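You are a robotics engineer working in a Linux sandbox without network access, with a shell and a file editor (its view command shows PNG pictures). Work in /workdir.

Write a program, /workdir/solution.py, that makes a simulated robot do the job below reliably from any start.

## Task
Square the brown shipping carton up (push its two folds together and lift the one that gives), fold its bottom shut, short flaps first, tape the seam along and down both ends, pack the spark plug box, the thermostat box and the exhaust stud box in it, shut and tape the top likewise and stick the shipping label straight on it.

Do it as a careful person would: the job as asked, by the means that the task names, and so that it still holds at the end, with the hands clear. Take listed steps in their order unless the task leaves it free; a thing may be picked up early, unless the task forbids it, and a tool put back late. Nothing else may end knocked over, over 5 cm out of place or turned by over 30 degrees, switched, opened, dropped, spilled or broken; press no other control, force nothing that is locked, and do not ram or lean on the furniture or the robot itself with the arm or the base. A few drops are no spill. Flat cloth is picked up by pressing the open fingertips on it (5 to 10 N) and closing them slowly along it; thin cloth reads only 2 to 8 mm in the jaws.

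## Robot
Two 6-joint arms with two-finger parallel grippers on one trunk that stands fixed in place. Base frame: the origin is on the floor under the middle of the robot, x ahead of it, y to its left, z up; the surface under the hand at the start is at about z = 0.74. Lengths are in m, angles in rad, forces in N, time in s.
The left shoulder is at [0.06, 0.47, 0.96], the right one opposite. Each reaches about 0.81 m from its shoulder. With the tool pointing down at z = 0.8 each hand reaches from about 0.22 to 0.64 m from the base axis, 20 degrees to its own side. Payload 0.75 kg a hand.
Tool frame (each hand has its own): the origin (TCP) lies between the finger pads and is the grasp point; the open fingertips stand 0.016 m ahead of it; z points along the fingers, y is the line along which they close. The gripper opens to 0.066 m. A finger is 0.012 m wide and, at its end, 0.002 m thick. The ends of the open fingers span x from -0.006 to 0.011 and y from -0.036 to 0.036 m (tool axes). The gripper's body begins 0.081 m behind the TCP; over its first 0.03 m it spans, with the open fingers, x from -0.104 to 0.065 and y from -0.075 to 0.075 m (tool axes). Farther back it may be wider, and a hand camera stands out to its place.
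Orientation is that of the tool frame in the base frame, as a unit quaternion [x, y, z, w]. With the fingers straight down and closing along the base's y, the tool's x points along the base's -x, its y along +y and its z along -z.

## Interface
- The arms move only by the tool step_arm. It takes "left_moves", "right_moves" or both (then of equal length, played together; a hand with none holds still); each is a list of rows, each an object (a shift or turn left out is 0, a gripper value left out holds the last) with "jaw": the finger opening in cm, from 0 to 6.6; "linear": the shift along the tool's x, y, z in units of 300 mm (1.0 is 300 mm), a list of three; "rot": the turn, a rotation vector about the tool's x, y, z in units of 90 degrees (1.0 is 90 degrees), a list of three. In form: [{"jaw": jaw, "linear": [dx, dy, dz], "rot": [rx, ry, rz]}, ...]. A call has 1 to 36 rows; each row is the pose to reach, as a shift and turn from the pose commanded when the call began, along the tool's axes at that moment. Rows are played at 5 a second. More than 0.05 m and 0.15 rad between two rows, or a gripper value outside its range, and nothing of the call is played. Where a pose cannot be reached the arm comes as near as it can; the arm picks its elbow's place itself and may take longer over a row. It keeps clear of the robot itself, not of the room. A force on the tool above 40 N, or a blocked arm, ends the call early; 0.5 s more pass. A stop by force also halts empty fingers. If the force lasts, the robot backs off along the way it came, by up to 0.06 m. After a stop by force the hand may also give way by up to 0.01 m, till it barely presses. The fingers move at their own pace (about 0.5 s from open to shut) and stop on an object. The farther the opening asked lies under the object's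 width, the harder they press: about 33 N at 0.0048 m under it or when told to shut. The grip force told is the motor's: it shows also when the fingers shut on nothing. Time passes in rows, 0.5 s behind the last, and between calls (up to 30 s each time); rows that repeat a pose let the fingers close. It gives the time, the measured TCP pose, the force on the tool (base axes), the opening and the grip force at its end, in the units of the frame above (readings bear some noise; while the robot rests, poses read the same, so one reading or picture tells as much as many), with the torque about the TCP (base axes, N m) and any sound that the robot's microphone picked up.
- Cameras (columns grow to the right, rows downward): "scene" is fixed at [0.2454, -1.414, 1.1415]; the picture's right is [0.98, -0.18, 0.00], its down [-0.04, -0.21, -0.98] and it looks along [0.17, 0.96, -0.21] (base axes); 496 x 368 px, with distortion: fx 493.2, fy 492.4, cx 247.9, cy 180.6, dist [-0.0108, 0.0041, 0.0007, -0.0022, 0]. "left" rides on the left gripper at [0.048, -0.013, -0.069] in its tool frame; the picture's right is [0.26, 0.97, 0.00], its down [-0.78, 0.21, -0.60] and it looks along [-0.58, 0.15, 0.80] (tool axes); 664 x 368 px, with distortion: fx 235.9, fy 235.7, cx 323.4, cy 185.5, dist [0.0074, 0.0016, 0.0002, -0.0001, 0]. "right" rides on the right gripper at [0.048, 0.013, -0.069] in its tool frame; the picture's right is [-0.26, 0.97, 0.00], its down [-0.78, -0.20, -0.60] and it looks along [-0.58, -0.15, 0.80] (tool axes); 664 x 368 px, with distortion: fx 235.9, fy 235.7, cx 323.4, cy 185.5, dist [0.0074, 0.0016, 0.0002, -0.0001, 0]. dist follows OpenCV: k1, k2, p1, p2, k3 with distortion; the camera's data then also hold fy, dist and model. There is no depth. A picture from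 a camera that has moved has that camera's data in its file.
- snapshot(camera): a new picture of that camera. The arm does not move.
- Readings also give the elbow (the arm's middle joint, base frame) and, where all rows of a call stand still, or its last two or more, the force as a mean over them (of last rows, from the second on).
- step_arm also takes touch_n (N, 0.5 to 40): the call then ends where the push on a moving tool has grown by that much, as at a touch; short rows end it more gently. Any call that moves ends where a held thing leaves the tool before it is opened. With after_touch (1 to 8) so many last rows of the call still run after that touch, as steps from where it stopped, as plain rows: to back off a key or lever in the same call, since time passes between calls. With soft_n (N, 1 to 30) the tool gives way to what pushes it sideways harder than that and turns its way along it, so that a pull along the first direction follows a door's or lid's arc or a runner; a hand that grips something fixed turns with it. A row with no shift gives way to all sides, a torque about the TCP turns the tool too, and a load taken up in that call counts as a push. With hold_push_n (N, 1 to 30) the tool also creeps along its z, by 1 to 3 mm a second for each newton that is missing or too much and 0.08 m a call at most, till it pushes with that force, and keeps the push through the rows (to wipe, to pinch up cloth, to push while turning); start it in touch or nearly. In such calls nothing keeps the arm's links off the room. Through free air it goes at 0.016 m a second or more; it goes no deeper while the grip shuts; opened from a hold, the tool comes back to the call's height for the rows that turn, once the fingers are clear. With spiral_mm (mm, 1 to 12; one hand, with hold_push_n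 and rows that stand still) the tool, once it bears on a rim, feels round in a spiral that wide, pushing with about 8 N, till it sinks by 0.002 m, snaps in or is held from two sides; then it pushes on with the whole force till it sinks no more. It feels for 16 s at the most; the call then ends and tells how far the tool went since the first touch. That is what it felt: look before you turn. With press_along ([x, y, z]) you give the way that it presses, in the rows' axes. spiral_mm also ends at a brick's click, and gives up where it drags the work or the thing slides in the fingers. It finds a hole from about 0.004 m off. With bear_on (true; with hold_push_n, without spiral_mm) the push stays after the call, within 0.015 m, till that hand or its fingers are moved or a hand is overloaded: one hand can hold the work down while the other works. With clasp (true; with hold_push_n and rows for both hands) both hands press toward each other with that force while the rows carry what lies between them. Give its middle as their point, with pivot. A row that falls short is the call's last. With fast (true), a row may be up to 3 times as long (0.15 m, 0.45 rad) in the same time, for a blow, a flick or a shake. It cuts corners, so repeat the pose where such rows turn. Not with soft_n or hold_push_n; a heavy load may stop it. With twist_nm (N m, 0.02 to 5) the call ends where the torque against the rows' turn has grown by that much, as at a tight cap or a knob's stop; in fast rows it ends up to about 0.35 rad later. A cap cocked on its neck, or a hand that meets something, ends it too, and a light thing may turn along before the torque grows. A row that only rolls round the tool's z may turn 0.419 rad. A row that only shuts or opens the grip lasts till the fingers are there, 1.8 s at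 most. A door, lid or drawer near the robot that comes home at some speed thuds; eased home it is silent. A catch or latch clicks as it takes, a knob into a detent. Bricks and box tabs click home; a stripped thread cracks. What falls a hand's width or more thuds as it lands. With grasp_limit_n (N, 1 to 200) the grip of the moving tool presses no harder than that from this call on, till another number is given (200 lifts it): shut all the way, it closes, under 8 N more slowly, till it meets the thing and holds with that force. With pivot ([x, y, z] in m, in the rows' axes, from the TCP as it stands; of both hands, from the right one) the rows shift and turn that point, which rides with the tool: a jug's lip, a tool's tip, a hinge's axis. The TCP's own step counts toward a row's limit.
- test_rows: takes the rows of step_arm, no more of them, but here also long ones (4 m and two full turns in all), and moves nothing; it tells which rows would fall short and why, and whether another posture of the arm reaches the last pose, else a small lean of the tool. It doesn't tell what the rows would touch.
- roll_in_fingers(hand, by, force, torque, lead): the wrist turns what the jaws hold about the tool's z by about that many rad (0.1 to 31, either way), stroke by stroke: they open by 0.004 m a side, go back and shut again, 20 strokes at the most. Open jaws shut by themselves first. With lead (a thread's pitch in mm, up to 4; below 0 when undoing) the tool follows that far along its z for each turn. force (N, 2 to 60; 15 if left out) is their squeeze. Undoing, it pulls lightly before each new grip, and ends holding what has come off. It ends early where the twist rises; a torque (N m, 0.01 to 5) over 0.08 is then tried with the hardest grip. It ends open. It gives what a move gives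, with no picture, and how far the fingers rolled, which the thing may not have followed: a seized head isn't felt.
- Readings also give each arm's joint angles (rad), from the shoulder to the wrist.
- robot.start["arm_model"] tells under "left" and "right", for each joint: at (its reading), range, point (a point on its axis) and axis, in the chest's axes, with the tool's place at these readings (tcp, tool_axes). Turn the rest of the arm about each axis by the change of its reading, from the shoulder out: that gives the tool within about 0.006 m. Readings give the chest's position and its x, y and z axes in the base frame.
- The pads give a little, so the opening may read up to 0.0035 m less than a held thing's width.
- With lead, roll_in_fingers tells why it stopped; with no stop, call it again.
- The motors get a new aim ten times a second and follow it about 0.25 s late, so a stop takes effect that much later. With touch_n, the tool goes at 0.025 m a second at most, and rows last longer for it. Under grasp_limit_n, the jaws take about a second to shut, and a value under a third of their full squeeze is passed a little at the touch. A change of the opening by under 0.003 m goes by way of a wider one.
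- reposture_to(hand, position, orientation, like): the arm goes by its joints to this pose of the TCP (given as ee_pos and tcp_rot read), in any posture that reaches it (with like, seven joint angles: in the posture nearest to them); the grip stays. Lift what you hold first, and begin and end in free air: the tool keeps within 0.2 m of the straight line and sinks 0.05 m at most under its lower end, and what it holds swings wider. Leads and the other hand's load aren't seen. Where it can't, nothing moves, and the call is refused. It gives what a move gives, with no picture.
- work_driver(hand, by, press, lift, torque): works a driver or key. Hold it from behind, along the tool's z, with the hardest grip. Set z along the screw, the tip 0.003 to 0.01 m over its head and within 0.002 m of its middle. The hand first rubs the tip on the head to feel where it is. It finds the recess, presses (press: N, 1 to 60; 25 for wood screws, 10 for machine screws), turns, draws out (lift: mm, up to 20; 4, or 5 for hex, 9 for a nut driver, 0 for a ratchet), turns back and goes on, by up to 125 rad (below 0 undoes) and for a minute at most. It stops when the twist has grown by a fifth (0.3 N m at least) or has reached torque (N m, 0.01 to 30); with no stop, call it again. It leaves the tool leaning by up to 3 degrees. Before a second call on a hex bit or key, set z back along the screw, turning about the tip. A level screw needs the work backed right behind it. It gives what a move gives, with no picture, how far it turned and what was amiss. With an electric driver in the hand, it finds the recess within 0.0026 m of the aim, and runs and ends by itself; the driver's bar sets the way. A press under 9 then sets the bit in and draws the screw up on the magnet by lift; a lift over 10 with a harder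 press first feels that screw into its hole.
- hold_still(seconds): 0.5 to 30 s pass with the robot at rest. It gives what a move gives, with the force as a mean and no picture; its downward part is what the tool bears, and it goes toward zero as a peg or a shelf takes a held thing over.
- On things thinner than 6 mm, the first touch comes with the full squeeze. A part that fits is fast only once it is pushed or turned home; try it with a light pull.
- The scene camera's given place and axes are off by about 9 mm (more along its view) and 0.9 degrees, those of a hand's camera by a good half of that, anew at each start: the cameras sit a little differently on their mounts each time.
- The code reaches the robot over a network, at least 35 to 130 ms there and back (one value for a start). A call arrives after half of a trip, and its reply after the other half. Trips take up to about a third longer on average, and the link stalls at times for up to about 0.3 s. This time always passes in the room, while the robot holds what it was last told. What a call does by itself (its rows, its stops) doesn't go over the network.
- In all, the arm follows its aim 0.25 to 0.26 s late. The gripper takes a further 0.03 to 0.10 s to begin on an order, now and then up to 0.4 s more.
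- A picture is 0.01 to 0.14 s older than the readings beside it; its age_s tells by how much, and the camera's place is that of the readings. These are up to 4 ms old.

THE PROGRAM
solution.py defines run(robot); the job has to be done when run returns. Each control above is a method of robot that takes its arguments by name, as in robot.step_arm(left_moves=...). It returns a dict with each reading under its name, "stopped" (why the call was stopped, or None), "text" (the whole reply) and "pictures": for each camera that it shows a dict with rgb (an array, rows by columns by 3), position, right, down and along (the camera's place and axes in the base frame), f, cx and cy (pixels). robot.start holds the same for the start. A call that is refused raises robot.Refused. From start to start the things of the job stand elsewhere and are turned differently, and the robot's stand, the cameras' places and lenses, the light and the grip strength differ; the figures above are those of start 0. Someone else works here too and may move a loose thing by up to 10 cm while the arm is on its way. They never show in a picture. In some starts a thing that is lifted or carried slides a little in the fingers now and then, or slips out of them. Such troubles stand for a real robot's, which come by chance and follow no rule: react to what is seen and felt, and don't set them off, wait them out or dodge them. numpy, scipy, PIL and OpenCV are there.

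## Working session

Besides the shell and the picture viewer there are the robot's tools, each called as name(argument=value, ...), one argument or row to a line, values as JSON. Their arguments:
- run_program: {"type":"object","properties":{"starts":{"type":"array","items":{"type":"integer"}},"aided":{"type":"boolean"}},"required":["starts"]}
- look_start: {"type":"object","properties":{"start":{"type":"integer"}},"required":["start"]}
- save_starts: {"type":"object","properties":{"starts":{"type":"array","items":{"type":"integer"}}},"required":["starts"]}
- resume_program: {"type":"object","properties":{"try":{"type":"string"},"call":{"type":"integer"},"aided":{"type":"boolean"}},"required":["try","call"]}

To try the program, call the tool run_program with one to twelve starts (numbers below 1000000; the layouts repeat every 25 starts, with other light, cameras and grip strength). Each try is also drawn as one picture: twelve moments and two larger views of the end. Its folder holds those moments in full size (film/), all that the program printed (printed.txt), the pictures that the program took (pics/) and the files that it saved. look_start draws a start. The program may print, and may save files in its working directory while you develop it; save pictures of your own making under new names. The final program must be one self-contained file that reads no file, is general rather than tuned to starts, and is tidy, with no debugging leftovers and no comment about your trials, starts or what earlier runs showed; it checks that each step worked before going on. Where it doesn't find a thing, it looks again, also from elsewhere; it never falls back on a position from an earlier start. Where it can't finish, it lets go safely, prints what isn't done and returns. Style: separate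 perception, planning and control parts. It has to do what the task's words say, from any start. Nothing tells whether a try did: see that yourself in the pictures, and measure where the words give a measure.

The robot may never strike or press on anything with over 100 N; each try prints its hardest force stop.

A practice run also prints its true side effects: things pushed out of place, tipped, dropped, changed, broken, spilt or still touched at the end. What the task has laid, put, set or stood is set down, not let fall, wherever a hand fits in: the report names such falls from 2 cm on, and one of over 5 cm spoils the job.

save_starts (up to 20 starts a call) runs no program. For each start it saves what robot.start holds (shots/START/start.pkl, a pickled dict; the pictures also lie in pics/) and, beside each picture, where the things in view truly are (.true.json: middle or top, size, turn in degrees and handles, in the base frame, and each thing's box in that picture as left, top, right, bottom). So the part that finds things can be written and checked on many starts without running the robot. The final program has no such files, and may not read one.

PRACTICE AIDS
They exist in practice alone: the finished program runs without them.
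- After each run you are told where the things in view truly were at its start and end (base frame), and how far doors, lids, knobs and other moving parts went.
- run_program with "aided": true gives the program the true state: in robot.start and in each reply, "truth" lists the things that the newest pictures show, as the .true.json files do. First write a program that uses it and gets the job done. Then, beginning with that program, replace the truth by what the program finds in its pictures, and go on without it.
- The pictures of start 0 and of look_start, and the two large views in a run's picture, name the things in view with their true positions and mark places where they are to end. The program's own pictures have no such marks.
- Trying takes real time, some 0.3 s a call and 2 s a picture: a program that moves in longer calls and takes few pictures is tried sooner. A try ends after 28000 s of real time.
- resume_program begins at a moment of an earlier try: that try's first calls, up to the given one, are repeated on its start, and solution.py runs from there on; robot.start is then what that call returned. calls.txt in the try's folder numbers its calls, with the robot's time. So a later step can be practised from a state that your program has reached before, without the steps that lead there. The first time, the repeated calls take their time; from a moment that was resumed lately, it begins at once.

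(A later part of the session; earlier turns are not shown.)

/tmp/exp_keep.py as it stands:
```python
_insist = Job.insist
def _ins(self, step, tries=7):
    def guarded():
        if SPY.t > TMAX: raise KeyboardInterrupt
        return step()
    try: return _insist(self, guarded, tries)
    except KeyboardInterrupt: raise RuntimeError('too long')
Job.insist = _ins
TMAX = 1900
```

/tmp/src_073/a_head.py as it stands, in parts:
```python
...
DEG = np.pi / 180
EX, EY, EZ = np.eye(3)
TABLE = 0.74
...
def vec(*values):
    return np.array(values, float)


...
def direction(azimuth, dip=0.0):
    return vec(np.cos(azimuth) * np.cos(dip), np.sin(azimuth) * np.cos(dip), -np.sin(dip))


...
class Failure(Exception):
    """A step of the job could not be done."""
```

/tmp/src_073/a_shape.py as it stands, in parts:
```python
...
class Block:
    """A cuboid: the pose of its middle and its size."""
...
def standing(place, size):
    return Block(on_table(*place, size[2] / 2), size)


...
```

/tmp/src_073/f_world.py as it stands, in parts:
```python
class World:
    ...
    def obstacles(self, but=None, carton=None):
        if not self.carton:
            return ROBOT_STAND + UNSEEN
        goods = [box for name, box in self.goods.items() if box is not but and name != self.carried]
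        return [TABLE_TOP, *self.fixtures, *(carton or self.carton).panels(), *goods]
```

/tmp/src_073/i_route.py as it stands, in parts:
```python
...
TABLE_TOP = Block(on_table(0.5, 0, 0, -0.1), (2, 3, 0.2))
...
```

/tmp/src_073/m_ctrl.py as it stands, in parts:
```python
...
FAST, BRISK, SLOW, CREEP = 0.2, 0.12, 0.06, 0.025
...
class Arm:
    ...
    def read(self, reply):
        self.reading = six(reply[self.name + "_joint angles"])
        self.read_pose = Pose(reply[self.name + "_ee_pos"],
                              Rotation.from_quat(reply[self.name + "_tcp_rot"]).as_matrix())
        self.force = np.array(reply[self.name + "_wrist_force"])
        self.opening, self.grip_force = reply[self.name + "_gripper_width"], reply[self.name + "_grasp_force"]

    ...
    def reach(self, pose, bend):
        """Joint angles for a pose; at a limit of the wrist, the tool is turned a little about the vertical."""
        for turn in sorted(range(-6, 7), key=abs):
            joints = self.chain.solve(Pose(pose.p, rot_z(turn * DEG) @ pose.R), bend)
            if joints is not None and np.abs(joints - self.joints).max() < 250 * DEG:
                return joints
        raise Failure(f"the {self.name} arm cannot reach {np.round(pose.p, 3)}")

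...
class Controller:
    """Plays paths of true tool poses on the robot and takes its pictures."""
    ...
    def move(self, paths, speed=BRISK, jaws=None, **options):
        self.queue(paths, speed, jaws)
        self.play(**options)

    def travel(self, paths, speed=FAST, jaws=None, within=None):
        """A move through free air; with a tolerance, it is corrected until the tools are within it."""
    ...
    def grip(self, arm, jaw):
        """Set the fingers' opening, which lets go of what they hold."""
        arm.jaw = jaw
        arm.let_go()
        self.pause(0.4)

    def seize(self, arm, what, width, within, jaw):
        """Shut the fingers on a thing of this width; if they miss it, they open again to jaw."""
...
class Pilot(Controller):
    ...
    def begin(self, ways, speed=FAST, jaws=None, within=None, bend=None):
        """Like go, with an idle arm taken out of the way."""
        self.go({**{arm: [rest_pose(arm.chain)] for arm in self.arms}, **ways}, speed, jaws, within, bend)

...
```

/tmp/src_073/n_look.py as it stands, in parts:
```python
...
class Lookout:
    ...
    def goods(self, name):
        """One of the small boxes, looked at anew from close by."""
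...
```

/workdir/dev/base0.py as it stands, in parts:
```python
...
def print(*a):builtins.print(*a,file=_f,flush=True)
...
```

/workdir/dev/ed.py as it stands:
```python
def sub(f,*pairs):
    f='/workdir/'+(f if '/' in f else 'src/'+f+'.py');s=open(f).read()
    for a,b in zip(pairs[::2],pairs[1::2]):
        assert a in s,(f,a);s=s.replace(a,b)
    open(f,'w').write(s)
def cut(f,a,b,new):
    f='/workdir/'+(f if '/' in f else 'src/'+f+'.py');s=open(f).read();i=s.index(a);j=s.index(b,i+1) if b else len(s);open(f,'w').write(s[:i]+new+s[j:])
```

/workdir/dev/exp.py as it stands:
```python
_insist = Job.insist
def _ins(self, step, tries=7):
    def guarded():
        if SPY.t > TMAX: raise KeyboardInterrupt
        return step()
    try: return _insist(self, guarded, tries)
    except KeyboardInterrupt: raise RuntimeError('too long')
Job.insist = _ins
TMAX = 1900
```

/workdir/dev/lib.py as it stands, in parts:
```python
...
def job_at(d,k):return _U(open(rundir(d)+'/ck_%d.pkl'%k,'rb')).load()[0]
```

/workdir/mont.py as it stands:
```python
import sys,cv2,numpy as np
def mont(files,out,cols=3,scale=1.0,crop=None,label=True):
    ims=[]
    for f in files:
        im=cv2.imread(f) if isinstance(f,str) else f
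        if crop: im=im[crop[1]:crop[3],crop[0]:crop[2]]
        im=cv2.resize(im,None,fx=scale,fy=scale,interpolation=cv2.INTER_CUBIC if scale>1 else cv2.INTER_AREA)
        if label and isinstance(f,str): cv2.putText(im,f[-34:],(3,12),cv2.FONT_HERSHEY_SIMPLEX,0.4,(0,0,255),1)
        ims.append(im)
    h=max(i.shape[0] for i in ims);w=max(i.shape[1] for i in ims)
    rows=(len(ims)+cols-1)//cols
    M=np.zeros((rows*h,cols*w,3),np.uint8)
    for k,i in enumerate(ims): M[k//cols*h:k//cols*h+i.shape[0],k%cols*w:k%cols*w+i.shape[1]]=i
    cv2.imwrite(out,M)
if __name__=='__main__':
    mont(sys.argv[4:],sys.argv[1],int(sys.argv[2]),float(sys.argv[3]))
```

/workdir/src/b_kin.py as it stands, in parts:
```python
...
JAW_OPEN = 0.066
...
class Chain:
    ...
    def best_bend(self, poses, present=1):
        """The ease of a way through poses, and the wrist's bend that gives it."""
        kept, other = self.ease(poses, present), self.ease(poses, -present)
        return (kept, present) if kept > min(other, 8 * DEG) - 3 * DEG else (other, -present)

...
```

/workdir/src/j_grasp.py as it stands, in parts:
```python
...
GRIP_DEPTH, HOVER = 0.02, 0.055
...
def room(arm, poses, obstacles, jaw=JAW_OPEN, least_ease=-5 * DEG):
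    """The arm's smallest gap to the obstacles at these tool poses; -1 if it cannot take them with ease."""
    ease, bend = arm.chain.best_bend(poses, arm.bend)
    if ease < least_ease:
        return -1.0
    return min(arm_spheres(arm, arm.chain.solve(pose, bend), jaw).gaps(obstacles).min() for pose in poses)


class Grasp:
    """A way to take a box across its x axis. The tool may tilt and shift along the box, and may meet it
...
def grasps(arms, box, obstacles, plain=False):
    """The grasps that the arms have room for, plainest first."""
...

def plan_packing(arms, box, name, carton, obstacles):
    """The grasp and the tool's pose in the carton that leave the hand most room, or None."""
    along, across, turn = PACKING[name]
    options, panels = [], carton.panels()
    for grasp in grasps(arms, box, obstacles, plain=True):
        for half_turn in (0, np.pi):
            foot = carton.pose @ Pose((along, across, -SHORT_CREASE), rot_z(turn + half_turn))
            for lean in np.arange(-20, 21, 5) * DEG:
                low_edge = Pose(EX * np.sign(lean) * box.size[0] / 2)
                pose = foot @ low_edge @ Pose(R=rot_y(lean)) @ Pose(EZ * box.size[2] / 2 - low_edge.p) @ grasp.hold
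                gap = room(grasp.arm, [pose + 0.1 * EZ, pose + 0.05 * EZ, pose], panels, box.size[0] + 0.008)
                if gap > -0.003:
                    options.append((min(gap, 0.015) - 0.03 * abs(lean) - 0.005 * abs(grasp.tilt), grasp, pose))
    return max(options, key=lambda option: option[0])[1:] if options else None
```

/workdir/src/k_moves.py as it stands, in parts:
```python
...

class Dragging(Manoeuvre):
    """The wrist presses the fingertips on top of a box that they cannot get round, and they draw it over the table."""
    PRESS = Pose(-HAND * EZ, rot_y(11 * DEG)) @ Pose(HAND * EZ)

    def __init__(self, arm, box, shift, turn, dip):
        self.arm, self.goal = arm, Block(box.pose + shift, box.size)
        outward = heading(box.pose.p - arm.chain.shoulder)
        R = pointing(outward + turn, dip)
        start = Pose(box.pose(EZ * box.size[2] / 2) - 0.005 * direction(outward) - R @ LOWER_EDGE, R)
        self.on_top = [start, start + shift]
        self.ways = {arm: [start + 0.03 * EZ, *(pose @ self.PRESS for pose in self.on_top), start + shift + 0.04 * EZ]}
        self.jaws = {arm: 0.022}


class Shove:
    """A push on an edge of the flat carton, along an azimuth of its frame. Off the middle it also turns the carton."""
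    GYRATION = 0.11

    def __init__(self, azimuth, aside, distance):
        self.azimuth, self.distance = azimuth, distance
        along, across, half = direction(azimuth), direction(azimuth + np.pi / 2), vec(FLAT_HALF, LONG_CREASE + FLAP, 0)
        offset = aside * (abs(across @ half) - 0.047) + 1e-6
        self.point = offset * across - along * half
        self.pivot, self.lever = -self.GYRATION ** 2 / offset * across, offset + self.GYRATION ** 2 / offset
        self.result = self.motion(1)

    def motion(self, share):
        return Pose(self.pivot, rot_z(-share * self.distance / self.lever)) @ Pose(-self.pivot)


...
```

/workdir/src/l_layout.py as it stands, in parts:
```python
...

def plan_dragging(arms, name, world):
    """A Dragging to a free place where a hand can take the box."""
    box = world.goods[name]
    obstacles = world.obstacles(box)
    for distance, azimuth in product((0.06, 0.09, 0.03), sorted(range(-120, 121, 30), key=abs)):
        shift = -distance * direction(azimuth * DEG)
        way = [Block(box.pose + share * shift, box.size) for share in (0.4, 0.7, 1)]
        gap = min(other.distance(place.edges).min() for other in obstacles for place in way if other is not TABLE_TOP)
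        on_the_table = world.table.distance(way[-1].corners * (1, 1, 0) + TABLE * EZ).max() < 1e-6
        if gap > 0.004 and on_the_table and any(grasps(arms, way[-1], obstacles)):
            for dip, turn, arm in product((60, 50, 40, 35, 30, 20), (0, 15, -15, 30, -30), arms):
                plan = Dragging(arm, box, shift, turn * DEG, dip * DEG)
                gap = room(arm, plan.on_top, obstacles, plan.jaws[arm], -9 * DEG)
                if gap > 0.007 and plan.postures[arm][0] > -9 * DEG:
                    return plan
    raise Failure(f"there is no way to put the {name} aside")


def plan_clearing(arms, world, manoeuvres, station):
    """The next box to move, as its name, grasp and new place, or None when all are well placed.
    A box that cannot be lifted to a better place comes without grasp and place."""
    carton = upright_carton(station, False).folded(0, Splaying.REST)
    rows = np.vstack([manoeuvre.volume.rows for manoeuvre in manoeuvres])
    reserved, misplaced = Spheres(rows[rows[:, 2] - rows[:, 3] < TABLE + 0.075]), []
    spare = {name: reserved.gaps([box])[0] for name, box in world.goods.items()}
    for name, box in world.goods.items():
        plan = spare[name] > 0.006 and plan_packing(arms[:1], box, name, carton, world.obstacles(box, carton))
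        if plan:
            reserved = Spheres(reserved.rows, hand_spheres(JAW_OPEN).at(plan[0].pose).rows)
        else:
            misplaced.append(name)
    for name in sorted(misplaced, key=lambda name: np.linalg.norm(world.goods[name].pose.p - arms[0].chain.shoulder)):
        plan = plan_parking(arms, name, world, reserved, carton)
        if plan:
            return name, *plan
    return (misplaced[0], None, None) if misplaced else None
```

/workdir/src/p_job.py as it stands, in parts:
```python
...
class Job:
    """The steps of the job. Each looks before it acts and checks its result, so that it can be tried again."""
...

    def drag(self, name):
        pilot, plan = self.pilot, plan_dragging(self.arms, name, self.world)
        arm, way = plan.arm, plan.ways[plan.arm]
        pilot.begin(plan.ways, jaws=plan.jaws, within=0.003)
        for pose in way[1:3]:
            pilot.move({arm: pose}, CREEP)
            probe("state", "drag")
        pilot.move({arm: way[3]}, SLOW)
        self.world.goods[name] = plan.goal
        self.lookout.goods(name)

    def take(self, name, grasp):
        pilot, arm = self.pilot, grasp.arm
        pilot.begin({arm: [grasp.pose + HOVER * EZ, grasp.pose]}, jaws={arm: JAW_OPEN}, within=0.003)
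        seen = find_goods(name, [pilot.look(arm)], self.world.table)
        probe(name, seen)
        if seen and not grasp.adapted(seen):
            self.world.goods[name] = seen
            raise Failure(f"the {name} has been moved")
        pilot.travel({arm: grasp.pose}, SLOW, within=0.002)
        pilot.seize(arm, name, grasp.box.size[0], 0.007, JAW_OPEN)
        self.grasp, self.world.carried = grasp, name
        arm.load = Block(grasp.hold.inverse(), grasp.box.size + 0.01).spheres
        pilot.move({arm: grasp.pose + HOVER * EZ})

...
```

```bash
cd /workdir && cat > /tmp/s3.py <<'E'
exec(open('/workdir/dev/lib.py').read())
J=job_at('075_start29',0);W=J.world
n='thermostat box';b=W.goods[n]=standing((.629,.015,-77*DEG),W.goods[n].size);ob=W.obstacles(b)
a=J.arms[1]
for up,shift,askew,lean in product((0,.008),(-.25,-.3,-.35),(0,6,12),(0,10)):
  res=[]
  for ht,tilt in product((0,np.pi),(-75,-65,-58,-50,-42,42,50,58,65,75)):
    g=Grasp(a,b,ht,tilt*DEG,shift,askew*DEG,lean*DEG);p=g.pose+up*EZ
    e=a.chain.best_bend([p+HOVER*EZ,p])[0];r=room(a,[p+HOVER*EZ,p],ob,JAW_OPEN,-1)
    if e>-1 and r>.005:res.append((round(e/DEG),round(ht),tilt,round(1e3*r)))
  print(up,shift,askew,lean,sorted(res,reverse=True)[:3])
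E
OMP_NUM_THREADS=1 python3 /tmp/s3.py
```

```text
0 -0.25 0 0 []
0 -0.25 0 10 []
0 -0.25 6 0 []
0 -0.25 6 10 []
0 -0.25 12 0 []
0 -0.25 12 10 [(-8, 0, 58, 9), (-10, 0, 50, 12)]
0 -0.3 0 0 []
0 -0.3 0 10 []
0 -0.3 6 0 []
0 -0.3 6 10 [(-9, 0, 58, 11), (-10, 3, -50, 6)]
0 -0.3 12 0 [(-9, 0, 58, 10)]
0 -0.3 12 10 [(-6, 0, 58, 8), (-7, 0, 50, 12)]
0 -0.35 0 0 []
0 -0.35 0 10 []
0 -0.35 6 0 []
0 -0.35 6 10 [(-7, 0, 58, 11), (-8, 3, -50, 6), (-8, 0, 50, 12)]
0 -0.35 12 0 [(-7, 0, 58, 10), (-9, 3, -50, 8), (-10, 0, 50, 13)]
0 -0.35 12 10 [(-4, 0, 58, 8), (-5, 0, 50, 11)]
0.008 -0.25 0 0 []
0.008 -0.25 0 10 []
0.008 -0.25 6 0 []
0.008 -0.25 6 10 [(-8, 0, 58, 13), (-9, 3, -50, 12), (-10, 0, 50, 12)]
0.008 -0.25 12 0 [(-8, 0, 58, 12), (-9, 0, 65, 7)]
0.008 -0.25 12 10 [(-4, 0, 58, 12), (-6, 3, -50, 12), (-7, 0, 65, 7)]
0.008 -0.3 0 0 []
0.008 -0.3 0 10 []
0.008 -0.3 6 0 []
0.008 -0.3 6 10 [(-6, 0, 58, 12), (-7, 3, -50, 12), (-8, 0, 50, 12)]
0.008 -0.3 12 0 [(-6, 0, 58, 12), (-8, 3, -50, 12), (-8, 0, 65, 6)]
0.008 -0.3 12 10 [(-2, 0, 58, 11), (-3, 3, -50, 11), (-4, 0, 50, 11)]
0.008 -0.35 0 0 []
0.008 -0.35 0 10 [(-10, 3, -50, 13), (-10, 0, 58, 14)]
0.008 -0.35 6 0 [(-10, 0, 58, 14)]
0.008 -0.35 6 10 [(-4, 3, -50, 12), (-4, 0, 58, 12), (-5, 0, 50, 12)]
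0.008 -0.35 12 0 [(-4, 0, 58, 12), (-6, 3, -50, 12), (-6, 0, 65, 6)]
0.008 -0.35 12 10 [(0, 0, 58, 12), (-1, 3, -50, 11), (-2, 0, 50, 11)]
```

```bash
cd /workdir && cat > /tmp/e.py <<'E'
exec(open('/workdir/dev/ed.py').read())
cut('k_moves','class Dragging(','class Shove:','')
cut('l_layout','def plan_dragging(','def plan_clearing(','''def plan_dragging(arms, name, world):
    """For a box that is too far off to be lifted: a pinch at its end, and a shift to a free place within reach."""
    box = world.goods[name]
    obstacles = world.obstacles(box)
    options = list(islice(pinches(arms, box, obstacles), 4))
    for distance, azimuth in product((0.06, 0.09, 0.03), sorted(range(-120, 121, 30), key=abs)) if options else ():
        shift = -distance * direction(azimuth * DEG)
        way = [Block(box.pose + share * shift, box.size) for share in (0.4, 0.7, 1)]
        gap = min(other.distance(place.edges).min() for other in obstacles for place in way if other is not TABLE_TOP)
        on_the_table = world.table.distance(way[-1].corners * (1, 1, 0) + TABLE * EZ).max() < 1e-6
        if gap > 0.004 and on_the_table and any(grasps(arms, way[-1], obstacles)):
            for pinch in options:
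                if room(pinch.arm, [pinch.pose + step for step in (0 * EZ, shift, shift + HOVER * EZ)], obstacles) > 0.007:
                    return pinch, shift
    raise Failure(f"there is no way to put the {name} aside")


''')
sub('l_layout','''            for pinch in options:
                if room(pinch.arm, [pinch.pose + step for step in (0 * EZ, shift, shift + HOVER * EZ)], obstacles) > 0.007:
''','''            for pinch in options:
                end = pinch.pose + shift
                if room(pinch.arm, [pinch.pose, end, end + HOVER * EZ], obstacles) > 0.007:
''')
sub('j_grasp','def plan_packing(','''def pinches(arms, box, obstacles):
    """The shallow grasps at a box's end that the arms have room for. They reach farther, but can only drag it."""
    upper = Block(box.pose + 0.008 * EZ, box.size)
    ways = product(vec(50, -50, 58, -58) * DEG, (0.3, -0.3), vec(0, 6, -6, 12, -12) * DEG, vec(0, 5, -5, 10, -10) * DEG)
    for way, arm, half_turn in product(sorted(ways, key=lambda way: np.abs(way) @ (0, 0, 2, 3)), arms, (0, np.pi)):
        grasp = Grasp(arm, upper, half_turn, *way)
        if room(arm, [grasp.pose + HOVER * EZ, grasp.pose], obstacles) > 0.007:
            yield grasp


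def plan_packing(''')
cut('p_job','    def drag(self, name):','    def take(self','''    def drag(self, name):
        """Draw a box nearer over the table."""
        pinch, shift = plan_dragging(self.arms, name, self.world)
        pilot, arm, box = self.pilot, pinch.arm, self.world.goods[name]
        pilot.begin({arm: [pinch.pose + HOVER * EZ, pinch.pose]}, jaws={arm: JAW_OPEN}, within=0.002)
        pilot.travel({arm: pinch.pose}, SLOW, within=0.002)
        pilot.seize(arm, name, box.size[0], 0.008, JAW_OPEN)
        pilot.move({arm: pinch.pose + shift}, SLOW)
        pilot.grip(arm, JAW_OPEN)
        pilot.move({arm: pinch.pose + shift + HOVER * EZ}, SLOW)
        self.world.goods[name] = Block(box.pose + shift, box.size)
        self.lookout.goods(name)

''')
E
python3 /tmp/e.py; grep -n "islice" src/a_head.py; grep -n "LOWER_EDGE" src/*.py | wc -l; sed -n 76,100p src/p_job.py | grep -c drag
cp /tmp/exp_keep.py dev/exp.py; cat >> dev/exp.py <<E
END_AT = $(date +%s) + 270
_c = Controller._call
def _call(self, control, **k):
    if time.time() > END_AT or SPY.t > 160: raise KeyboardInterrupt
    return _c(self, control, **k)
Controller._call = _call
_ct = Job.clear_table
def _clear(self, m): _ct(self, m); raise KeyboardInterrupt
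Job.clear_table = _clear
E
./mk.sh 1 075_start29:0; cp /tmp/exp_keep.py dev/exp.py
cat > /tmp/s3.py <<'E'
exec(open('/workdir/dev/lib.py').read())
J=job_at('075_start29',0);W=J.world
n='thermostat box';b=W.goods[n]=standing((.629,.015,-77*DEG),W.goods[n].size)
p,s=plan_dragging(J.arms,n,W);print(p.arm.name,np.round(p.way,2),s)
E
OMP_NUM_THREADS=1 python3 /tmp/s3.py
```

```text
9:from itertools import islice, pairwise, product
2
1
075_start29 [34 63s] CHECKPOINT 0 63.1
17:03:55
right [ 0.    1.01 -0.3   0.21  0.09] [-0.06 -0.    0.  ]
```

resume_program(
  try="075_start29",
  call=34,
  aided=true,
)

```text
start 29: the program ran to its end; ended at 165 s after 60 calls; force stops 0; side effects: none; picture: runs/079_start29/film.png
truly, at the start (base frame, m): brown shipping carton middle [0.476, -0.172, 0.742], turned -87.0 degrees; spark plug box middle [0.452, 0.231, 0.76], turned -10.0 degrees; brown shipping carton inside top [0.432, -0.175, 0.818], turned -87.0 degrees; thermostat box middle [0.55, -0.018, 0.76], turned -78.0 degrees; exhaust stud box middle [0.444, 0.059, 0.755], turned -145.0 degrees; shipping label middle [0.533, 0.13, 0.815], turned -90.0 degrees; brown shipping carton back bottom flap middle [0.397, -0.327, 0.751], turned to 0.0 degrees (shut 90.0, open 0.0); brown shipping carton front bottom flap middle [0.388, -0.177, 0.742], turned to 0.0 degrees (shut 90.0, open 0.0); brown shipping carton left bottom flap middle [0.39, -0.142, 0.748], turned to 0.0 degrees (shut 90.0, open 0.0); brown shipping carton back wall middle [0.485, -0.322, 0.751], turned to 178.0 degrees (shut 90.0, open 0.0); brown shipping carton right bottom flap middle [0.403, -0.362, 0.744], turned to -0.0 degrees (shut 90.0, open 0.0); brown shipping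 carton left wall middle [0.474, -0.137, 0.748], turned to 2.0 degrees (shut 90.0, open 0.0); brown shipping carton right wall middle [0.487, -0.357, 0.744], turned to 2.0 degrees (shut 90.0, open 0.0); brown shipping carton back top flap middle [0.574, -0.317, 0.751], turned to 0.0 degrees (shut 90.0, open 0.0); brown shipping carton front top flap middle [0.565, -0.167, 0.742], turned to 0.0 degrees (shut 90.0, open 0.0); brown shipping carton left top flap middle [0.559, -0.132, 0.748], turned to 0.0 degrees (shut 90.0, open 0.0)
truly, at the end (base frame, m): brown shipping carton middle [0.476, -0.172, 0.742], turned -87.0 degrees; spark plug box middle [0.452, 0.231, 0.76], turned -10.0 degrees; brown shipping carton inside top [0.432, -0.175, 0.818], turned -87.0 degrees; thermostat box middle [0.264, -0.105, 0.76], turned 23.0 degrees; exhaust stud box middle [0.249, 0.394, 0.755], turned 89.0 degrees; shipping label middle [0.533, 0.13, 0.815], turned -90.0 degrees; brown shipping carton left bottom flap middle [0.39, -0.142, 0.748], turned to 0.0 degrees (shut 90.0, open 0.0); brown shipping carton front bottom flap middle [0.388, -0.177, 0.742], turned to 0.0 degrees (shut 90.0, open 0.0); brown shipping carton left wall middle [0.474, -0.137, 0.748], turned to 2.0 degrees (shut 90.0, open 0.0); brown shipping carton back bottom flap middle [0.397, -0.327, 0.751], turned to 0.0 degrees (shut 90.0, open 0.0); brown shipping carton right bottom flap middle [0.403, -0.362, 0.744], turned to -0.0 degrees (shut 90.0, open 0.0); brown shipping carton left top flap middle [0.559, -0.132, 0.748], turned to 0.0 degrees (shut 90.0, open 0.0); brown shipping carton back wall middle [0.485, -0.322, 0.751], turned to 178.0 degrees (shut 90.0, open 0.0); brown shipping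 carton front top flap middle [0.565, -0.167, 0.742], turned to 0.0 degrees (shut 90.0, open 0.0); brown shipping carton right wall middle [0.487, -0.357, 0.744], turned to 2.0 degrees (shut 90.0, open 0.0); brown shipping carton back top flap middle [0.574, -0.317, 0.751], turned to 0.0 degrees (shut 90.0, open 0.0)
truly, parts that move: brown shipping carton back bottom flap turns from 90 (shut) to 0 (open) degrees: 0 at the start, 0 to 0 on the way, 0 at the end; brown shipping carton front bottom flap turns from 90 (shut) to 0 (open) degrees: 0 at the start, 0 to 0 on the way, 0 at the end; brown shipping carton left bottom flap turns from 90 (shut) to 0 (open) degrees: 0 at the start, 0 to 0 on the way, 0 at the end; brown shipping carton back wall turns from 90 (shut) to 0 (open) degrees: 178 at the start, 178 to 178 on the way, 178 at the end; brown shipping carton right bottom flap turns from 90 (shut) to 0 (open) degrees: -0 at the start, -0 to -0 on the way, -0 at the end; brown shipping carton left wall turns from 90 (shut) to 0 (open) degrees: 2 at the start, 2 to 2 on the way, 2 at the end; brown shipping carton right wall turns from 90 (shut) to 0 (open) degrees: 2 at the start, 2 to 2 on the way, 2 at the end; brown shipping carton back top flap turns from 90 (shut) to 0 (open) degrees: 0 at the start, 0 to 0 on the way, 0 at the end
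Trouble: the thermostat box has been moved.
1 RuntimeError('too long')
```

```bash
cd /workdir && cut -c1-160 runs/079_start29/out.txt | tail -9; python3 dev/final.py && cp solution.py /tmp/solution_080.py && rm -rf /tmp/src_080 && cp -r src /tmp/src_080; wc -l solution.py; grep -c "probe\|SPY\|open(" solution.py; python3 -m py_compile solution.py; OMP_NUM_THREADS=1 timeout 100 python3 dev/dry1.py 3 6
```

```text
[59 107s] therm (629,15,760 -77) tilt 0 err -1,-4,-12.8
[59 107s] TROUBLE Failure('the thermostat box has been moved') take:2703<clear_table:2677<_clear:3336<place_flat_carton:2730<square_up:2754<guarded:3324
[63 114s] therm (629,15,760 -77) tilt 0 err 2,1,-1.8
[72 131s] therm (568,15,760 -79) tilt 0 err 2,0,2.2
[74 134s] therm (568,15,760 -79) tilt 0 err 1,4,1.9
[76 137s] therm (568,15,760 -79) tilt 0 err 2,1,0.5
[89 157s] therm (264,-105,760 23) tilt 0 err 1,5,7.0
[91 164s] therm (264,-105,760 23) tilt 0 err 1,5,-0.7
[91 164s] Traceback _ins:3326 RuntimeError('too long')
unused: []
undefined: []
3177 lines; longest 120 over 120: 0
3176 solution.py
0
3: 943 calls 335 pics 92 hops 2 cpu 29 merit 0.2 390,-180,-90 390,0,-67 400,-185,-62 400,-185,-62
6: 967 calls 355 pics 95 hops 10 cpu 45 merit 0.3 335,-180,-96 360,0,-75 360,-170,-59 360,80,-90
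```

run_program(
  starts=[115,116,117,119,120,122,124,126,129,131,134,139],
)

```text
start 115: the program ran to its end; ended at 1044 s after 528 calls; force stops 1, the hardest at 42 N; side effects: none; picture: runs/080_start115/film.png
truly, at the start (base frame, m): brown shipping carton middle [0.393, -0.145, 0.742], turned -109.0 degrees; spark plug box middle [0.385, 0.219, 0.76], turned 22.0 degrees; brown shipping carton inside top [0.35, -0.13, 0.818], turned -109.0 degrees; thermostat box middle [0.287, 0.256, 0.76], turned 175.0 degrees; exhaust stud box middle [0.372, 0.049, 0.755], turned -131.0 degrees; shipping label middle [0.501, 0.062, 0.815], turned -90.0 degrees; brown shipping carton left wall middle [0.404, -0.112, 0.748], turned to 2.0 degrees (shut 90.0, open 0.0); brown shipping carton left bottom flap middle [0.324, -0.084, 0.748], turned to 0.0 degrees (shut 90.0, open 0.0); brown shipping carton left top flap middle [0.484, -0.14, 0.748], turned to 0.0 degrees (shut 90.0, open 0.0); brown shipping carton front bottom flap middle [0.309, -0.116, 0.742], turned to 0.0 degrees (shut 90.0, open 0.0); brown shipping carton front top flap middle [0.476, -0.175, 0.742], turned to 0.0 degrees (shut 90.0, open 0.0); brown shipping carton back wall middle [0.343, -0.287, 0.751], turned to 178.0 degrees (shut 90.0, open 0.0); label feeder middle [0.534, 0.061, 0.777], turned -90.0 degrees; brown shipping carton back bottom flap middle [0.259, -0.257, 0.751], turned to 0.0 degrees (shut 90.0, open 0.0); brown shipping carton back top flap middle [0.427, -0.316, 0.751], turned to 0.0 degrees (shut 90.0, open 0.0); leaflet middle [0.706, -0.232, 0.873], turned -86.0 degrees
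truly, at the end (base frame, m): brown shipping carton middle [0.426, -0.133, 0.792], turned -59.0 degrees; shipping label middle [0.326, -0.191, 0.845], turned -148.0 degrees; brown shipping carton right top flap middle [0.399, -0.239, 0.839], turned to 89.9 degrees (shut 90.0, open 0.0); brown shipping carton back top flap middle [0.33, -0.197, 0.843], turned to 90.0 degrees (shut 90.0, open 0.0); brown shipping carton right wall middle [0.419, -0.271, 0.792], turned to 88.1 degrees (shut 90.0, open 0.0); red tape gun middle [0.412, -0.542, 0.769], turned 10.0 degrees; brown shipping carton back wall middle [0.297, -0.217, 0.792], turned to 91.9 degrees (shut 90.0, open 0.0); brown shipping carton front top flap middle [0.393, -0.153, 0.843], turned to 90.2 degrees (shut 90.0, open 0.0); brown shipping carton left top flap middle [0.324, -0.112, 0.839], turned to 89.9 degrees (shut 90.0, open 0.0); brown shipping carton left wall middle [0.303, -0.08, 0.792], turned to 88.1 degrees (shut 90.0, open 0.0); brown shipping carton left bottom flap middle [0.324, -0.112, 0.745], turned to 89.7 degrees (shut 90.0, open 0.0)
truly, parts that move: brown shipping carton left wall turns from 90 (shut) to 0 (open) degrees: 2 at the start, 2 to 135 on the way, 88.1 at the end; brown shipping carton left bottom flap turns from 90 (shut) to 0 (open) degrees: 0 at the start, 0 to 151.1 on the way, 89.7 at the end; brown shipping carton left top flap turns from 90 (shut) to 0 (open) degrees: 0 at the start, 0 to 148.4 on the way, 89.9 at the end; brown shipping carton front bottom flap turns from 90 (shut) to 0 (open) degrees: 0 at the start, -3.8 to 90.4 on the way, 90 at the end; brown shipping carton front top flap turns from 90 (shut) to 0 (open) degrees: 0 at the start, -104.2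 to 90.3 on the way, 90.2 at the end; brown shipping carton back wall turns from 90 (shut) to 0 (open) degrees: 178 at the start, 45 to 178 on the way, 91.9 at the end; brown shipping carton back bottom flap turns from 90 (shut) to 0 (open) degrees: 0 at the start, -14.1 to 90.4 on the way, 90 at the end; brown shipping carton back top flap turns from 90 (shut) to 0 (open) degrees: 0 at the start, -99.7 to 90.3 on the way, 90 at the end
Trouble: stopped in row 5 (right hand): the force on the tool passed its limit at 42 N (the readings are from after the stop); the commanded pose is now the measured one.

start 116: the program ran to its end; ended at 1015 s after 533 calls; force stops 0; side effects: none; picture: runs/080_start116/film.png
truly, at the start (base frame, m): brown shipping carton middle [0.392, -0.138, 0.742], turned -95.0 degrees; spark plug box middle [0.397, 0.224, 0.76], turned 12.0 degrees; brown shipping carton inside top [0.347, -0.135, 0.818], turned -95.0 degrees; thermostat box middle [0.303, 0.083, 0.76], turned 145.0 degrees; exhaust stud box middle [0.446, 0.014, 0.755], turned 71.0 degrees; shipping label middle [0.533, 0.13, 0.815], turned -90.0 degrees; label feeder middle [0.566, 0.13, 0.777], turned -90.0 degrees; brown shipping carton left bottom flap middle [0.31, -0.096, 0.748], turned to 0.0 degrees (shut 90.0, open 0.0); brown shipping carton front bottom flap middle [0.303, -0.131, 0.742], turned to 0.0 degrees (shut 90.0, open 0.0); brown shipping carton left wall middle [0.395, -0.103, 0.748], turned to 2.0 degrees (shut 90.0, open 0.0); brown shipping carton back bottom flap middle [0.291, -0.28, 0.751], turned to 0.0 degrees (shut 90.0, open 0.0); brown shipping carton back wall middle [0.38, -0.288, 0.751], turned to 178.0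 degrees (shut 90.0, open 0.0); brown shipping carton left top flap middle [0.479, -0.11, 0.748], turned to 0.0 degrees (shut 90.0, open 0.0); brown shipping carton front top flap middle [0.48, -0.146, 0.742], turned to 0.0 degrees (shut 90.0, open 0.0); brown shipping carton back top flap middle [0.468, -0.295, 0.751], turned to 0.0 degrees (shut 90.0, open 0.0)
truly, at the end (base frame, m): brown shipping carton middle [0.432, -0.156, 0.792], turned -61.0 degrees; shipping label middle [0.392, -0.164, 0.846], turned -152.0 degrees; brown shipping carton right top flap middle [0.4, -0.261, 0.839], turned to 90.0 degrees (shut 90.0, open 0.0); brown shipping carton back top flap middle [0.333, -0.216, 0.843], turned to 89.7 degrees (shut 90.0, open 0.0); brown shipping carton right wall middle [0.419, -0.294, 0.792], turned to 87.9 degrees (shut 90.0, open 0.0); red tape gun middle [0.41, -0.538, 0.769], turned 10.0 degrees; brown shipping carton back wall middle [0.3, -0.234, 0.792], turned to 92.1 degrees (shut 90.0, open 0.0); brown shipping carton front top flap middle [0.399, -0.175, 0.843], turned to 90.3 degrees (shut 90.0, open 0.0); brown shipping carton left top flap middle [0.332, -0.13, 0.839], turned to 90.3 degrees (shut 90.0, open 0.0); brown shipping carton left wall middle [0.312, -0.097, 0.792], turned to 87.9 degrees (shut 90.0, open 0.0)
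truly, parts that move: brown shipping carton left bottom flap turns from 90 (shut) to 0 (open) degrees: 0 at the start, 0 to 150.7 on the way, 89.7 at the end; brown shipping carton front bottom flap turns from 90 (shut) to 0 (open) degrees: 0 at the start, -1.5 to 90.3 on the way, 90 at the end; brown shipping carton left wall turns from 90 (shut) to 0 (open) degrees: 2 at the start, 2 to 135 on the way, 87.9 at the end; brown shipping carton back bottom flap turns from 90 (shut) to 0 (open) degrees: 0 at the start, -14.9 to 90.4 on the way, 90 at the end; brown shipping carton back wall turns from 90 (shut) to 0 (open) degrees: 178 at the start, 45 to 178 on the way, 92.1 at the end; brown shipping carton left top flap turns from 90 (shut) to 0 (open) degrees: 0 at the start, 0 to 150.9 on the way, 90.3 at the end; brown shipping carton front top flap turns from 90 (shut) to 0 (open) degrees: 0 at the start, -103.1 to 90.4 on the way, 90.3 at the end; brown shipping carton back top flap turns from 90 (shut) to 0 (open) degrees: 0 at the start, -101.6 to 90.3 on the way, 89.7 at the end
Trouble: the thermostat box has been moved.

start 117: the program ran to its end; ended at 982 s after 506 calls; force stops 0; side effects: none; picture: runs/080_start117/film.png
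truly, at the start (base frame, m): brown shipping carton middle [0.506, -0.045, 0.742], turned -85.0 degrees; spark plug box middle [0.314, 0.118, 0.76], turned 139.0 degrees; brown shipping carton inside top [0.462, -0.049, 0.818], turned -85.0 degrees; thermostat box middle [0.347, 0.35, 0.76], turned -165.0 degrees; exhaust stud box middle [0.466, 0.135, 0.755], turned -38.0 degrees; shipping label middle [0.59, 0.222, 0.815], turned -93.0 degrees; label feeder middle [0.623, 0.22, 0.777], turned -93.0 degrees; brown shipping carton left bottom flap middle [0.418, -0.017, 0.748], turned to 0.0 degrees (shut 90.0, open 0.0); brown shipping carton front bottom flap middle [0.417, -0.052, 0.742], turned to 0.0 degrees (shut 90.0, open 0.0); brown shipping carton back bottom flap middle [0.43, -0.202, 0.751], turned to 0.0 degrees (shut 90.0, open 0.0); brown shipping carton right bottom flap middle [0.437, -0.237, 0.744], turned to -0.0 degrees (shut 90.0, open 0.0); brown shipping carton left wall middle [0.503, -0.01, 0.748], turned to 2.0 degrees (shut 90.0, open 0.0); brown shipping carton back wall middle [0.518, -0.195, 0.751], turned to 178.0 degrees (shut 90.0, open 0.0); brown shipping carton right wall middle [0.521, -0.23, 0.744], turned to 2.0 degrees (shut 90.0, open 0.0); brown shipping carton left top flap middle [0.588, -0.003, 0.748], turned to 0.0 degrees (shut 90.0, open 0.0)
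truly, at the end (base frame, m): brown shipping carton middle [0.451, -0.15, 0.792], turned -64.0 degrees; shipping label middle [0.343, -0.191, 0.845], turned -154.0 degrees; brown shipping carton right top flap middle [0.415, -0.253, 0.839], turned to 89.9 degrees (shut 90.0, open 0.0); brown shipping carton back top flap middle [0.349, -0.206, 0.843], turned to 89.9 degrees (shut 90.0, open 0.0); brown shipping carton right wall middle [0.433, -0.287, 0.792], turned to 88.0 degrees (shut 90.0, open 0.0); brown shipping carton back wall middle [0.315, -0.223, 0.792], turned to 92.0 degrees (shut 90.0, open 0.0); red tape gun middle [0.468, -0.49, 0.769], turned 10.0 degrees; brown shipping carton front top flap middle [0.416, -0.167, 0.843], turned to 90.2 degrees (shut 90.0, open 0.0); brown shipping carton left wall middle [0.333, -0.087, 0.792], turned to 88.0 degrees (shut 90.0, open 0.0)
truly, parts that move: brown shipping carton left bottom flap turns from 90 (shut) to 0 (open) degrees: 0 at the start, 0 to 151.9 on the way, 89.7 at the end; brown shipping carton front bottom flap turns from 90 (shut) to 0 (open) degrees: 0 at the start, -1.7 to 90.4 on the way, 90 at the end; brown shipping carton back bottom flap turns from 90 (shut) to 0 (open) degrees: 0 at the start, -14.2 to 90.3 on the way, 90 at the end; brown shipping carton right bottom flap turns from 90 (shut) to 0 (open) degrees: -0 at the start, -0 to 151.5 on the way, 89.7 at the end; brown shipping carton left wall turns from 90 (shut) to 0 (open) degrees: 2 at the start, 2 to 132.4 on the way, 88 at the end; brown shipping carton back wall turns from 90 (shut) to 0 (open) degrees: 178 at the start, 47.6 to 178 on the way, 92 at the end; brown shipping carton right wall turns from 90 (shut) to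 0 (open) degrees: 2 at the start, 2 to 132.4 on the way, 88 at the end; brown shipping carton left top flap turns from 90 (shut) to 0 (open) degrees: 0 at the start, 0 to 150.8 on the way, 90.3 at the end

start 119: the program ran to its end; ended at 1035 s after 526 calls; force stops 0; side effects: none; picture: runs/080_start119/film.png
truly, at the start (base frame, m): brown shipping carton middle [0.379, -0.134, 0.742], turned -104.0 degrees; spark plug box middle [0.556, -0.027, 0.76], turned 11.0 degrees; brown shipping carton inside top [0.335, -0.123, 0.818], turned -104.0 degrees; thermostat box middle [0.326, 0.219, 0.76], turned -18.0 degrees; exhaust stud box middle [0.3, 0.05, 0.755], turned -148.0 degrees; shipping label middle [0.546, 0.151, 0.815], turned -79.0 degrees; brown shipping carton left bottom flap middle [0.305, -0.079, 0.748], turned to 0.0 degrees (shut 90.0, open 0.0); brown shipping carton left wall middle [0.387, -0.1, 0.748], turned to 2.0 degrees (shut 90.0, open 0.0); brown shipping carton front bottom flap middle [0.292, -0.112, 0.742], turned to 0.0 degrees (shut 90.0, open 0.0); brown shipping carton back bottom flap middle [0.256, -0.258, 0.751], turned to 0.0 degrees (shut 90.0, open 0.0); brown shipping carton left top flap middle [0.47, -0.121, 0.748], turned to 0.0 degrees (shut 90.0, open 0.0); brown shipping carton back wall middle [0.342, -0.279, 0.751], turned to 178.0 degrees (shut 90.0, open 0.0); brown shipping carton front top flap middle [0.465, -0.156, 0.742], turned to 0.0 degrees (shut 90.0, open 0.0); brown shipping carton back top flap middle [0.428, -0.301, 0.751], turned to 0.0 degrees (shut 90.0, open 0.0); label feeder middle [0.579, 0.157, 0.777], turned -79.0 degrees; leaflet middle [0.702, -0.314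, 0.873], turned -90.0 degrees
truly, at the end (base frame, m): brown shipping carton middle [0.428, -0.129, 0.792], turned -60.0 degrees; shipping label middle [0.389, -0.136, 0.845], turned -152.0 degrees; brown shipping carton right top flap middle [0.398, -0.234, 0.839], turned to 90.0 degrees (shut 90.0, open 0.0); brown shipping carton back top flap middle [0.331, -0.19, 0.843], turned to 89.9 degrees (shut 90.0, open 0.0); brown shipping carton right wall middle [0.418, -0.266, 0.792], turned to 87.9 degrees (shut 90.0, open 0.0); red tape gun middle [0.414, -0.54, 0.769], turned 9.0 degrees; brown shipping carton back wall middle [0.297, -0.209, 0.792], turned to 92.1 degrees (shut 90.0, open 0.0); brown shipping carton front top flap middle [0.395, -0.148, 0.843], turned to 90.3 degrees (shut 90.0, open 0.0); brown shipping carton left top flap middle [0.327, -0.104, 0.839], turned to 90.5 degrees (shut 90.0, open 0.0); brown shipping carton left wall middle [0.307, -0.072, 0.792], turned to 87.9 degrees (shut 90.0, open 0.0); leaflet middle [0.702, -0.314, 0.873], turned -90.0 degrees
truly, parts that move: brown shipping carton left bottom flap turns from 90 (shut) to 0 (open) degrees: 0 at the start, 0 to 151.2 on the way, 89.7 at the end; brown shipping carton left wall turns from 90 (shut) to 0 (open) degrees: 2 at the start, 2 to 132.2 on the way, 87.9 at the end; brown shipping carton front bottom flap turns from 90 (shut) to 0 (open) degrees: 0 at the start, -1.5 to 90.3 on the way, 90 at the end; brown shipping carton back bottom flap turns from 90 (shut) to 0 (open) degrees: 0 at the start, -14.2 to 90.3 on the way, 90 at the end; brown shipping carton left top flap turns from 90 (shut) to 0 (open) degrees: 0 at the start, 0 to 150.5 on the way, 90.5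 at the end; brown shipping carton back wall turns from 90 (shut) to 0 (open) degrees: 178 at the start, 47.8 to 178 on the way, 92.1 at the end; brown shipping carton front top flap turns from 90 (shut) to 0 (open) degrees: 0 at the start, -101.2 to 90.4 on the way, 90.3 at the end; brown shipping carton back top flap turns from 90 (shut) to 0 (open) degrees: 0 at the start, -100.7 to 90.3 on the way, 89.9 at the end

start 120: the program ran to its end; ended at 1048 s after 535 calls; force stops 1, the hardest at 40 N; side effects: none; picture: runs/080_start120/film.png
truly, at the start (base frame, m): brown shipping carton middle [0.39, -0.125, 0.742], turned -90.0 degrees; spark plug box middle [0.383, 0.033, 0.76], turned -97.0 degrees; brown shipping carton inside top [0.345, -0.125, 0.818], turned -90.0 degrees; thermostat box middle [0.308, 0.229, 0.76], turned 28.0 degrees; exhaust stud box middle [0.393, 0.16, 0.755], turned -167.0 degrees; shipping label middle [0.533, 0.13, 0.815], turned -90.0 degrees; brown shipping carton left bottom flap middle [0.305, -0.09, 0.748], turned to 0.0 degrees (shut 90.0, open 0.0); brown shipping carton front bottom flap middle [0.301, -0.125, 0.742], turned to 0.0 degrees (shut 90.0, open 0.0); brown shipping carton left wall middle [0.39, -0.09, 0.748], turned to 2.0 degrees (shut 90.0, open 0.0); brown shipping carton back bottom flap middle [0.301, -0.275, 0.751], turned to 0.0 degrees (shut 90.0, open 0.0); brown shipping carton back wall middle [0.39, -0.275, 0.751], turned to 178.0 degrees (shut 90.0, open 0.0); brown shipping carton left top flap middle [0.475, -0.09, 0.748], turned to 0.0 degrees (shut 90.0, open 0.0); brown shipping carton front top flap middle [0.479, -0.125, 0.742], turned to 0.0 degrees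 (shut 90.0, open 0.0); brown shipping carton back top flap middle [0.479, -0.275, 0.751], turned to 0.0 degrees (shut 90.0, open 0.0); label feeder middle [0.566, 0.13, 0.777], turned -90.0 degrees
truly, at the end (base frame, m): brown shipping carton middle [0.428, -0.147, 0.792], turned -63.0 degrees; shipping label middle [0.387, -0.153, 0.846], turned -152.0 degrees; brown shipping carton right top flap middle [0.393, -0.25, 0.839], turned to 90.0 degrees (shut 90.0, open 0.0); brown shipping carton back top flap middle [0.327, -0.204, 0.843], turned to 89.9 degrees (shut 90.0, open 0.0); brown shipping carton right wall middle [0.411, -0.284, 0.792], turned to 88.3 degrees (shut 90.0, open 0.0); red tape gun middle [0.417, -0.537, 0.769], turned 11.0 degrees; brown shipping carton back wall middle [0.293, -0.221, 0.792], turned to 91.7 degrees (shut 90.0, open 0.0); brown shipping carton front top flap middle [0.394, -0.165, 0.843], turned to 90.3 degrees (shut 90.0, open 0.0); brown shipping carton left top flap middle [0.328, -0.118, 0.839], turned to 90.6 degrees (shut 90.0, open 0.0); brown shipping carton left wall middle [0.309, -0.085, 0.792], turned to 88.3 degrees (shut 90.0, open 0.0)
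truly, parts that move: brown shipping carton left bottom flap turns from 90 (shut) to 0 (open) degrees: 0 at the start, 0 to 151.1 on the way, 89.7 at the end; brown shipping carton front bottom flap turns from 90 (shut) to 0 (open) degrees: 0 at the start, -1.6 to 90.4 on the way, 90 at the end; brown shipping carton left wall turns from 90 (shut) to 0 (open) degrees: 2 at the start, 2 to 134 on the way, 88.3 at the end; brown shipping carton back bottom flap turns from 90 (shut) to 0 (open) degrees: 0 at the start, -14.1 to 90.4 on the way, 90 at the end; brown shipping carton back wall turns from 90 (shut) to 0 (open) degrees: 178 at the start, 46 to 178 on the way, 91.7 at the end; brown shipping carton left top flap turns from 90 (shut) to 0 (open) degrees: 0 at the start, 0 to 150.9 on the way, 90.6 at the end; brown shipping carton front top flap turns from 90 (shut) to 0 (open) degrees: 0 at the start, -102.8 to 90.4 on the way, 90.3 at the end; brown shipping carton back top flap turns from 90 (shut) to 0 (open) degrees: 0 at the start, -102.6 to 90.4 on the way, 89.9 at the end
Trouble: stopped in row 6 (right hand): the force on the tool passed its limit at 40 N (the readings are from after the stop); the commanded pose is now the measured one.

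start 122: the program ran to its end; ended at 1067 s after 539 calls; force stops 0; side effects: none; picture: runs/080_start122/film.png
truly, at the start (base frame, m): spark plug box middle [0.333, -0.003, 0.76], turned -92.0 degrees; brown shipping carton inside top [0.474, -0.19, 0.818], turned -99.0 degrees; thermostat box middle [0.426, 0.045, 0.76], turned 0.0 degrees; exhaust stud box middle [0.333, -0.174, 0.755], turned 59.0 degrees; shipping label middle [0.604, 0.126, 0.815], turned -110.0 degrees; brown shipping carton back bottom flap middle [0.407, -0.331, 0.751], turned to 0.0 degrees (shut 90.0, open 0.0); brown shipping carton left bottom flap middle [0.44, -0.149, 0.748], turned to 0.0 degrees (shut 90.0, open 0.0); brown shipping carton front bottom flap middle [0.431, -0.183, 0.742], turned to 0.0 degrees (shut 90.0, open 0.0); brown shipping carton back wall middle [0.495, -0.345, 0.751], turned to 178.0 degrees (shut 90.0, open 0.0); label feeder middle [0.635, 0.114, 0.777], turned -110.0 degrees; brown shipping carton left wall middle [0.524, -0.162, 0.748], turned to 2.0 degrees (shut 90.0, open 0.0); brown shipping carton back top flap middle [0.583, -0.359, 0.751], turned to 0.0 degrees (shut 90.0, open 0.0); brown shipping carton front top flap middle [0.606, -0.211, 0.742], turned to 0.0 degrees (shut 90.0, open 0.0); brown shipping carton left top flap middle [0.608, -0.176, 0.748], turned to 0.0 degrees (shut 90.0, open 0.0); red tape gun middle [0.454, -0.586, 0.769], turned 10.0 degrees
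truly, at the end (base frame, m): brown shipping carton middle [0.448, -0.149, 0.792], turned -63.0 degrees; shipping label middle [0.339, -0.191, 0.845], turned -154.0 degrees; brown shipping carton right top flap middle [0.413, -0.252, 0.839], turned to 89.9 degrees (shut 90.0, open 0.0); brown shipping carton back top flap middle [0.348, -0.206, 0.843], turned to 90.0 degrees (shut 90.0, open 0.0); brown shipping carton right wall middle [0.432, -0.286, 0.792], turned to 88.0 degrees (shut 90.0, open 0.0); brown shipping carton back wall middle [0.314, -0.223, 0.792], turned to 92.0 degrees (shut 90.0, open 0.0); brown shipping carton front top flap middle [0.414, -0.166, 0.843], turned to 90.2 degrees (shut 90.0, open 0.0); red tape gun middle [0.476, -0.588, 0.769], turned 11.0 degrees; brown shipping carton left top flap middle [0.348, -0.12, 0.839], turned to 90.7 degrees (shut 90.0, open 0.0); brown shipping carton left wall middle [0.33, -0.086, 0.792], turned to 88.0 degrees (shut 90.0, open 0.0)
truly, parts that move: brown shipping carton back bottom flap turns from 90 (shut) to 0 (open) degrees: 0 at the start, -14 to 90.4 on the way, 90 at the end; brown shipping carton left bottom flap turns from 90 (shut) to 0 (open) degrees: 0 at the start, 0 to 150.8 on the way, 89.7 at the end; brown shipping carton front bottom flap turns from 90 (shut) to 0 (open) degrees: 0 at the start, -1.5 to 90.3 on the way, 90 at the end; brown shipping carton back wall turns from 90 (shut) to 0 (open) degrees: 178 at the start, 46.8 to 178 on the way, 92 at the end; brown shipping carton left wall turns from 90 (shut) to 0 (open) degrees: 2 at the start, 2 to 133.2 on the way, 88 at the end; brown shipping carton back top flap turns from 90 (shut) to 0 (open) degrees: 0 at the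 start, -101.3 to 90.4 on the way, 90 at the end; brown shipping carton front top flap turns from 90 (shut) to 0 (open) degrees: 0 at the start, -104.5 to 90.4 on the way, 90.2 at the end; brown shipping carton left top flap turns from 90 (shut) to 0 (open) degrees: 0 at the start, 0 to 151.5 on the way, 90.7 at the end
Trouble: the fingers missed the flap.

start 124: the program ran to its end; ended at 1062 s after 531 calls; force stops 0; side effects: none; picture: runs/080_start124/film.png
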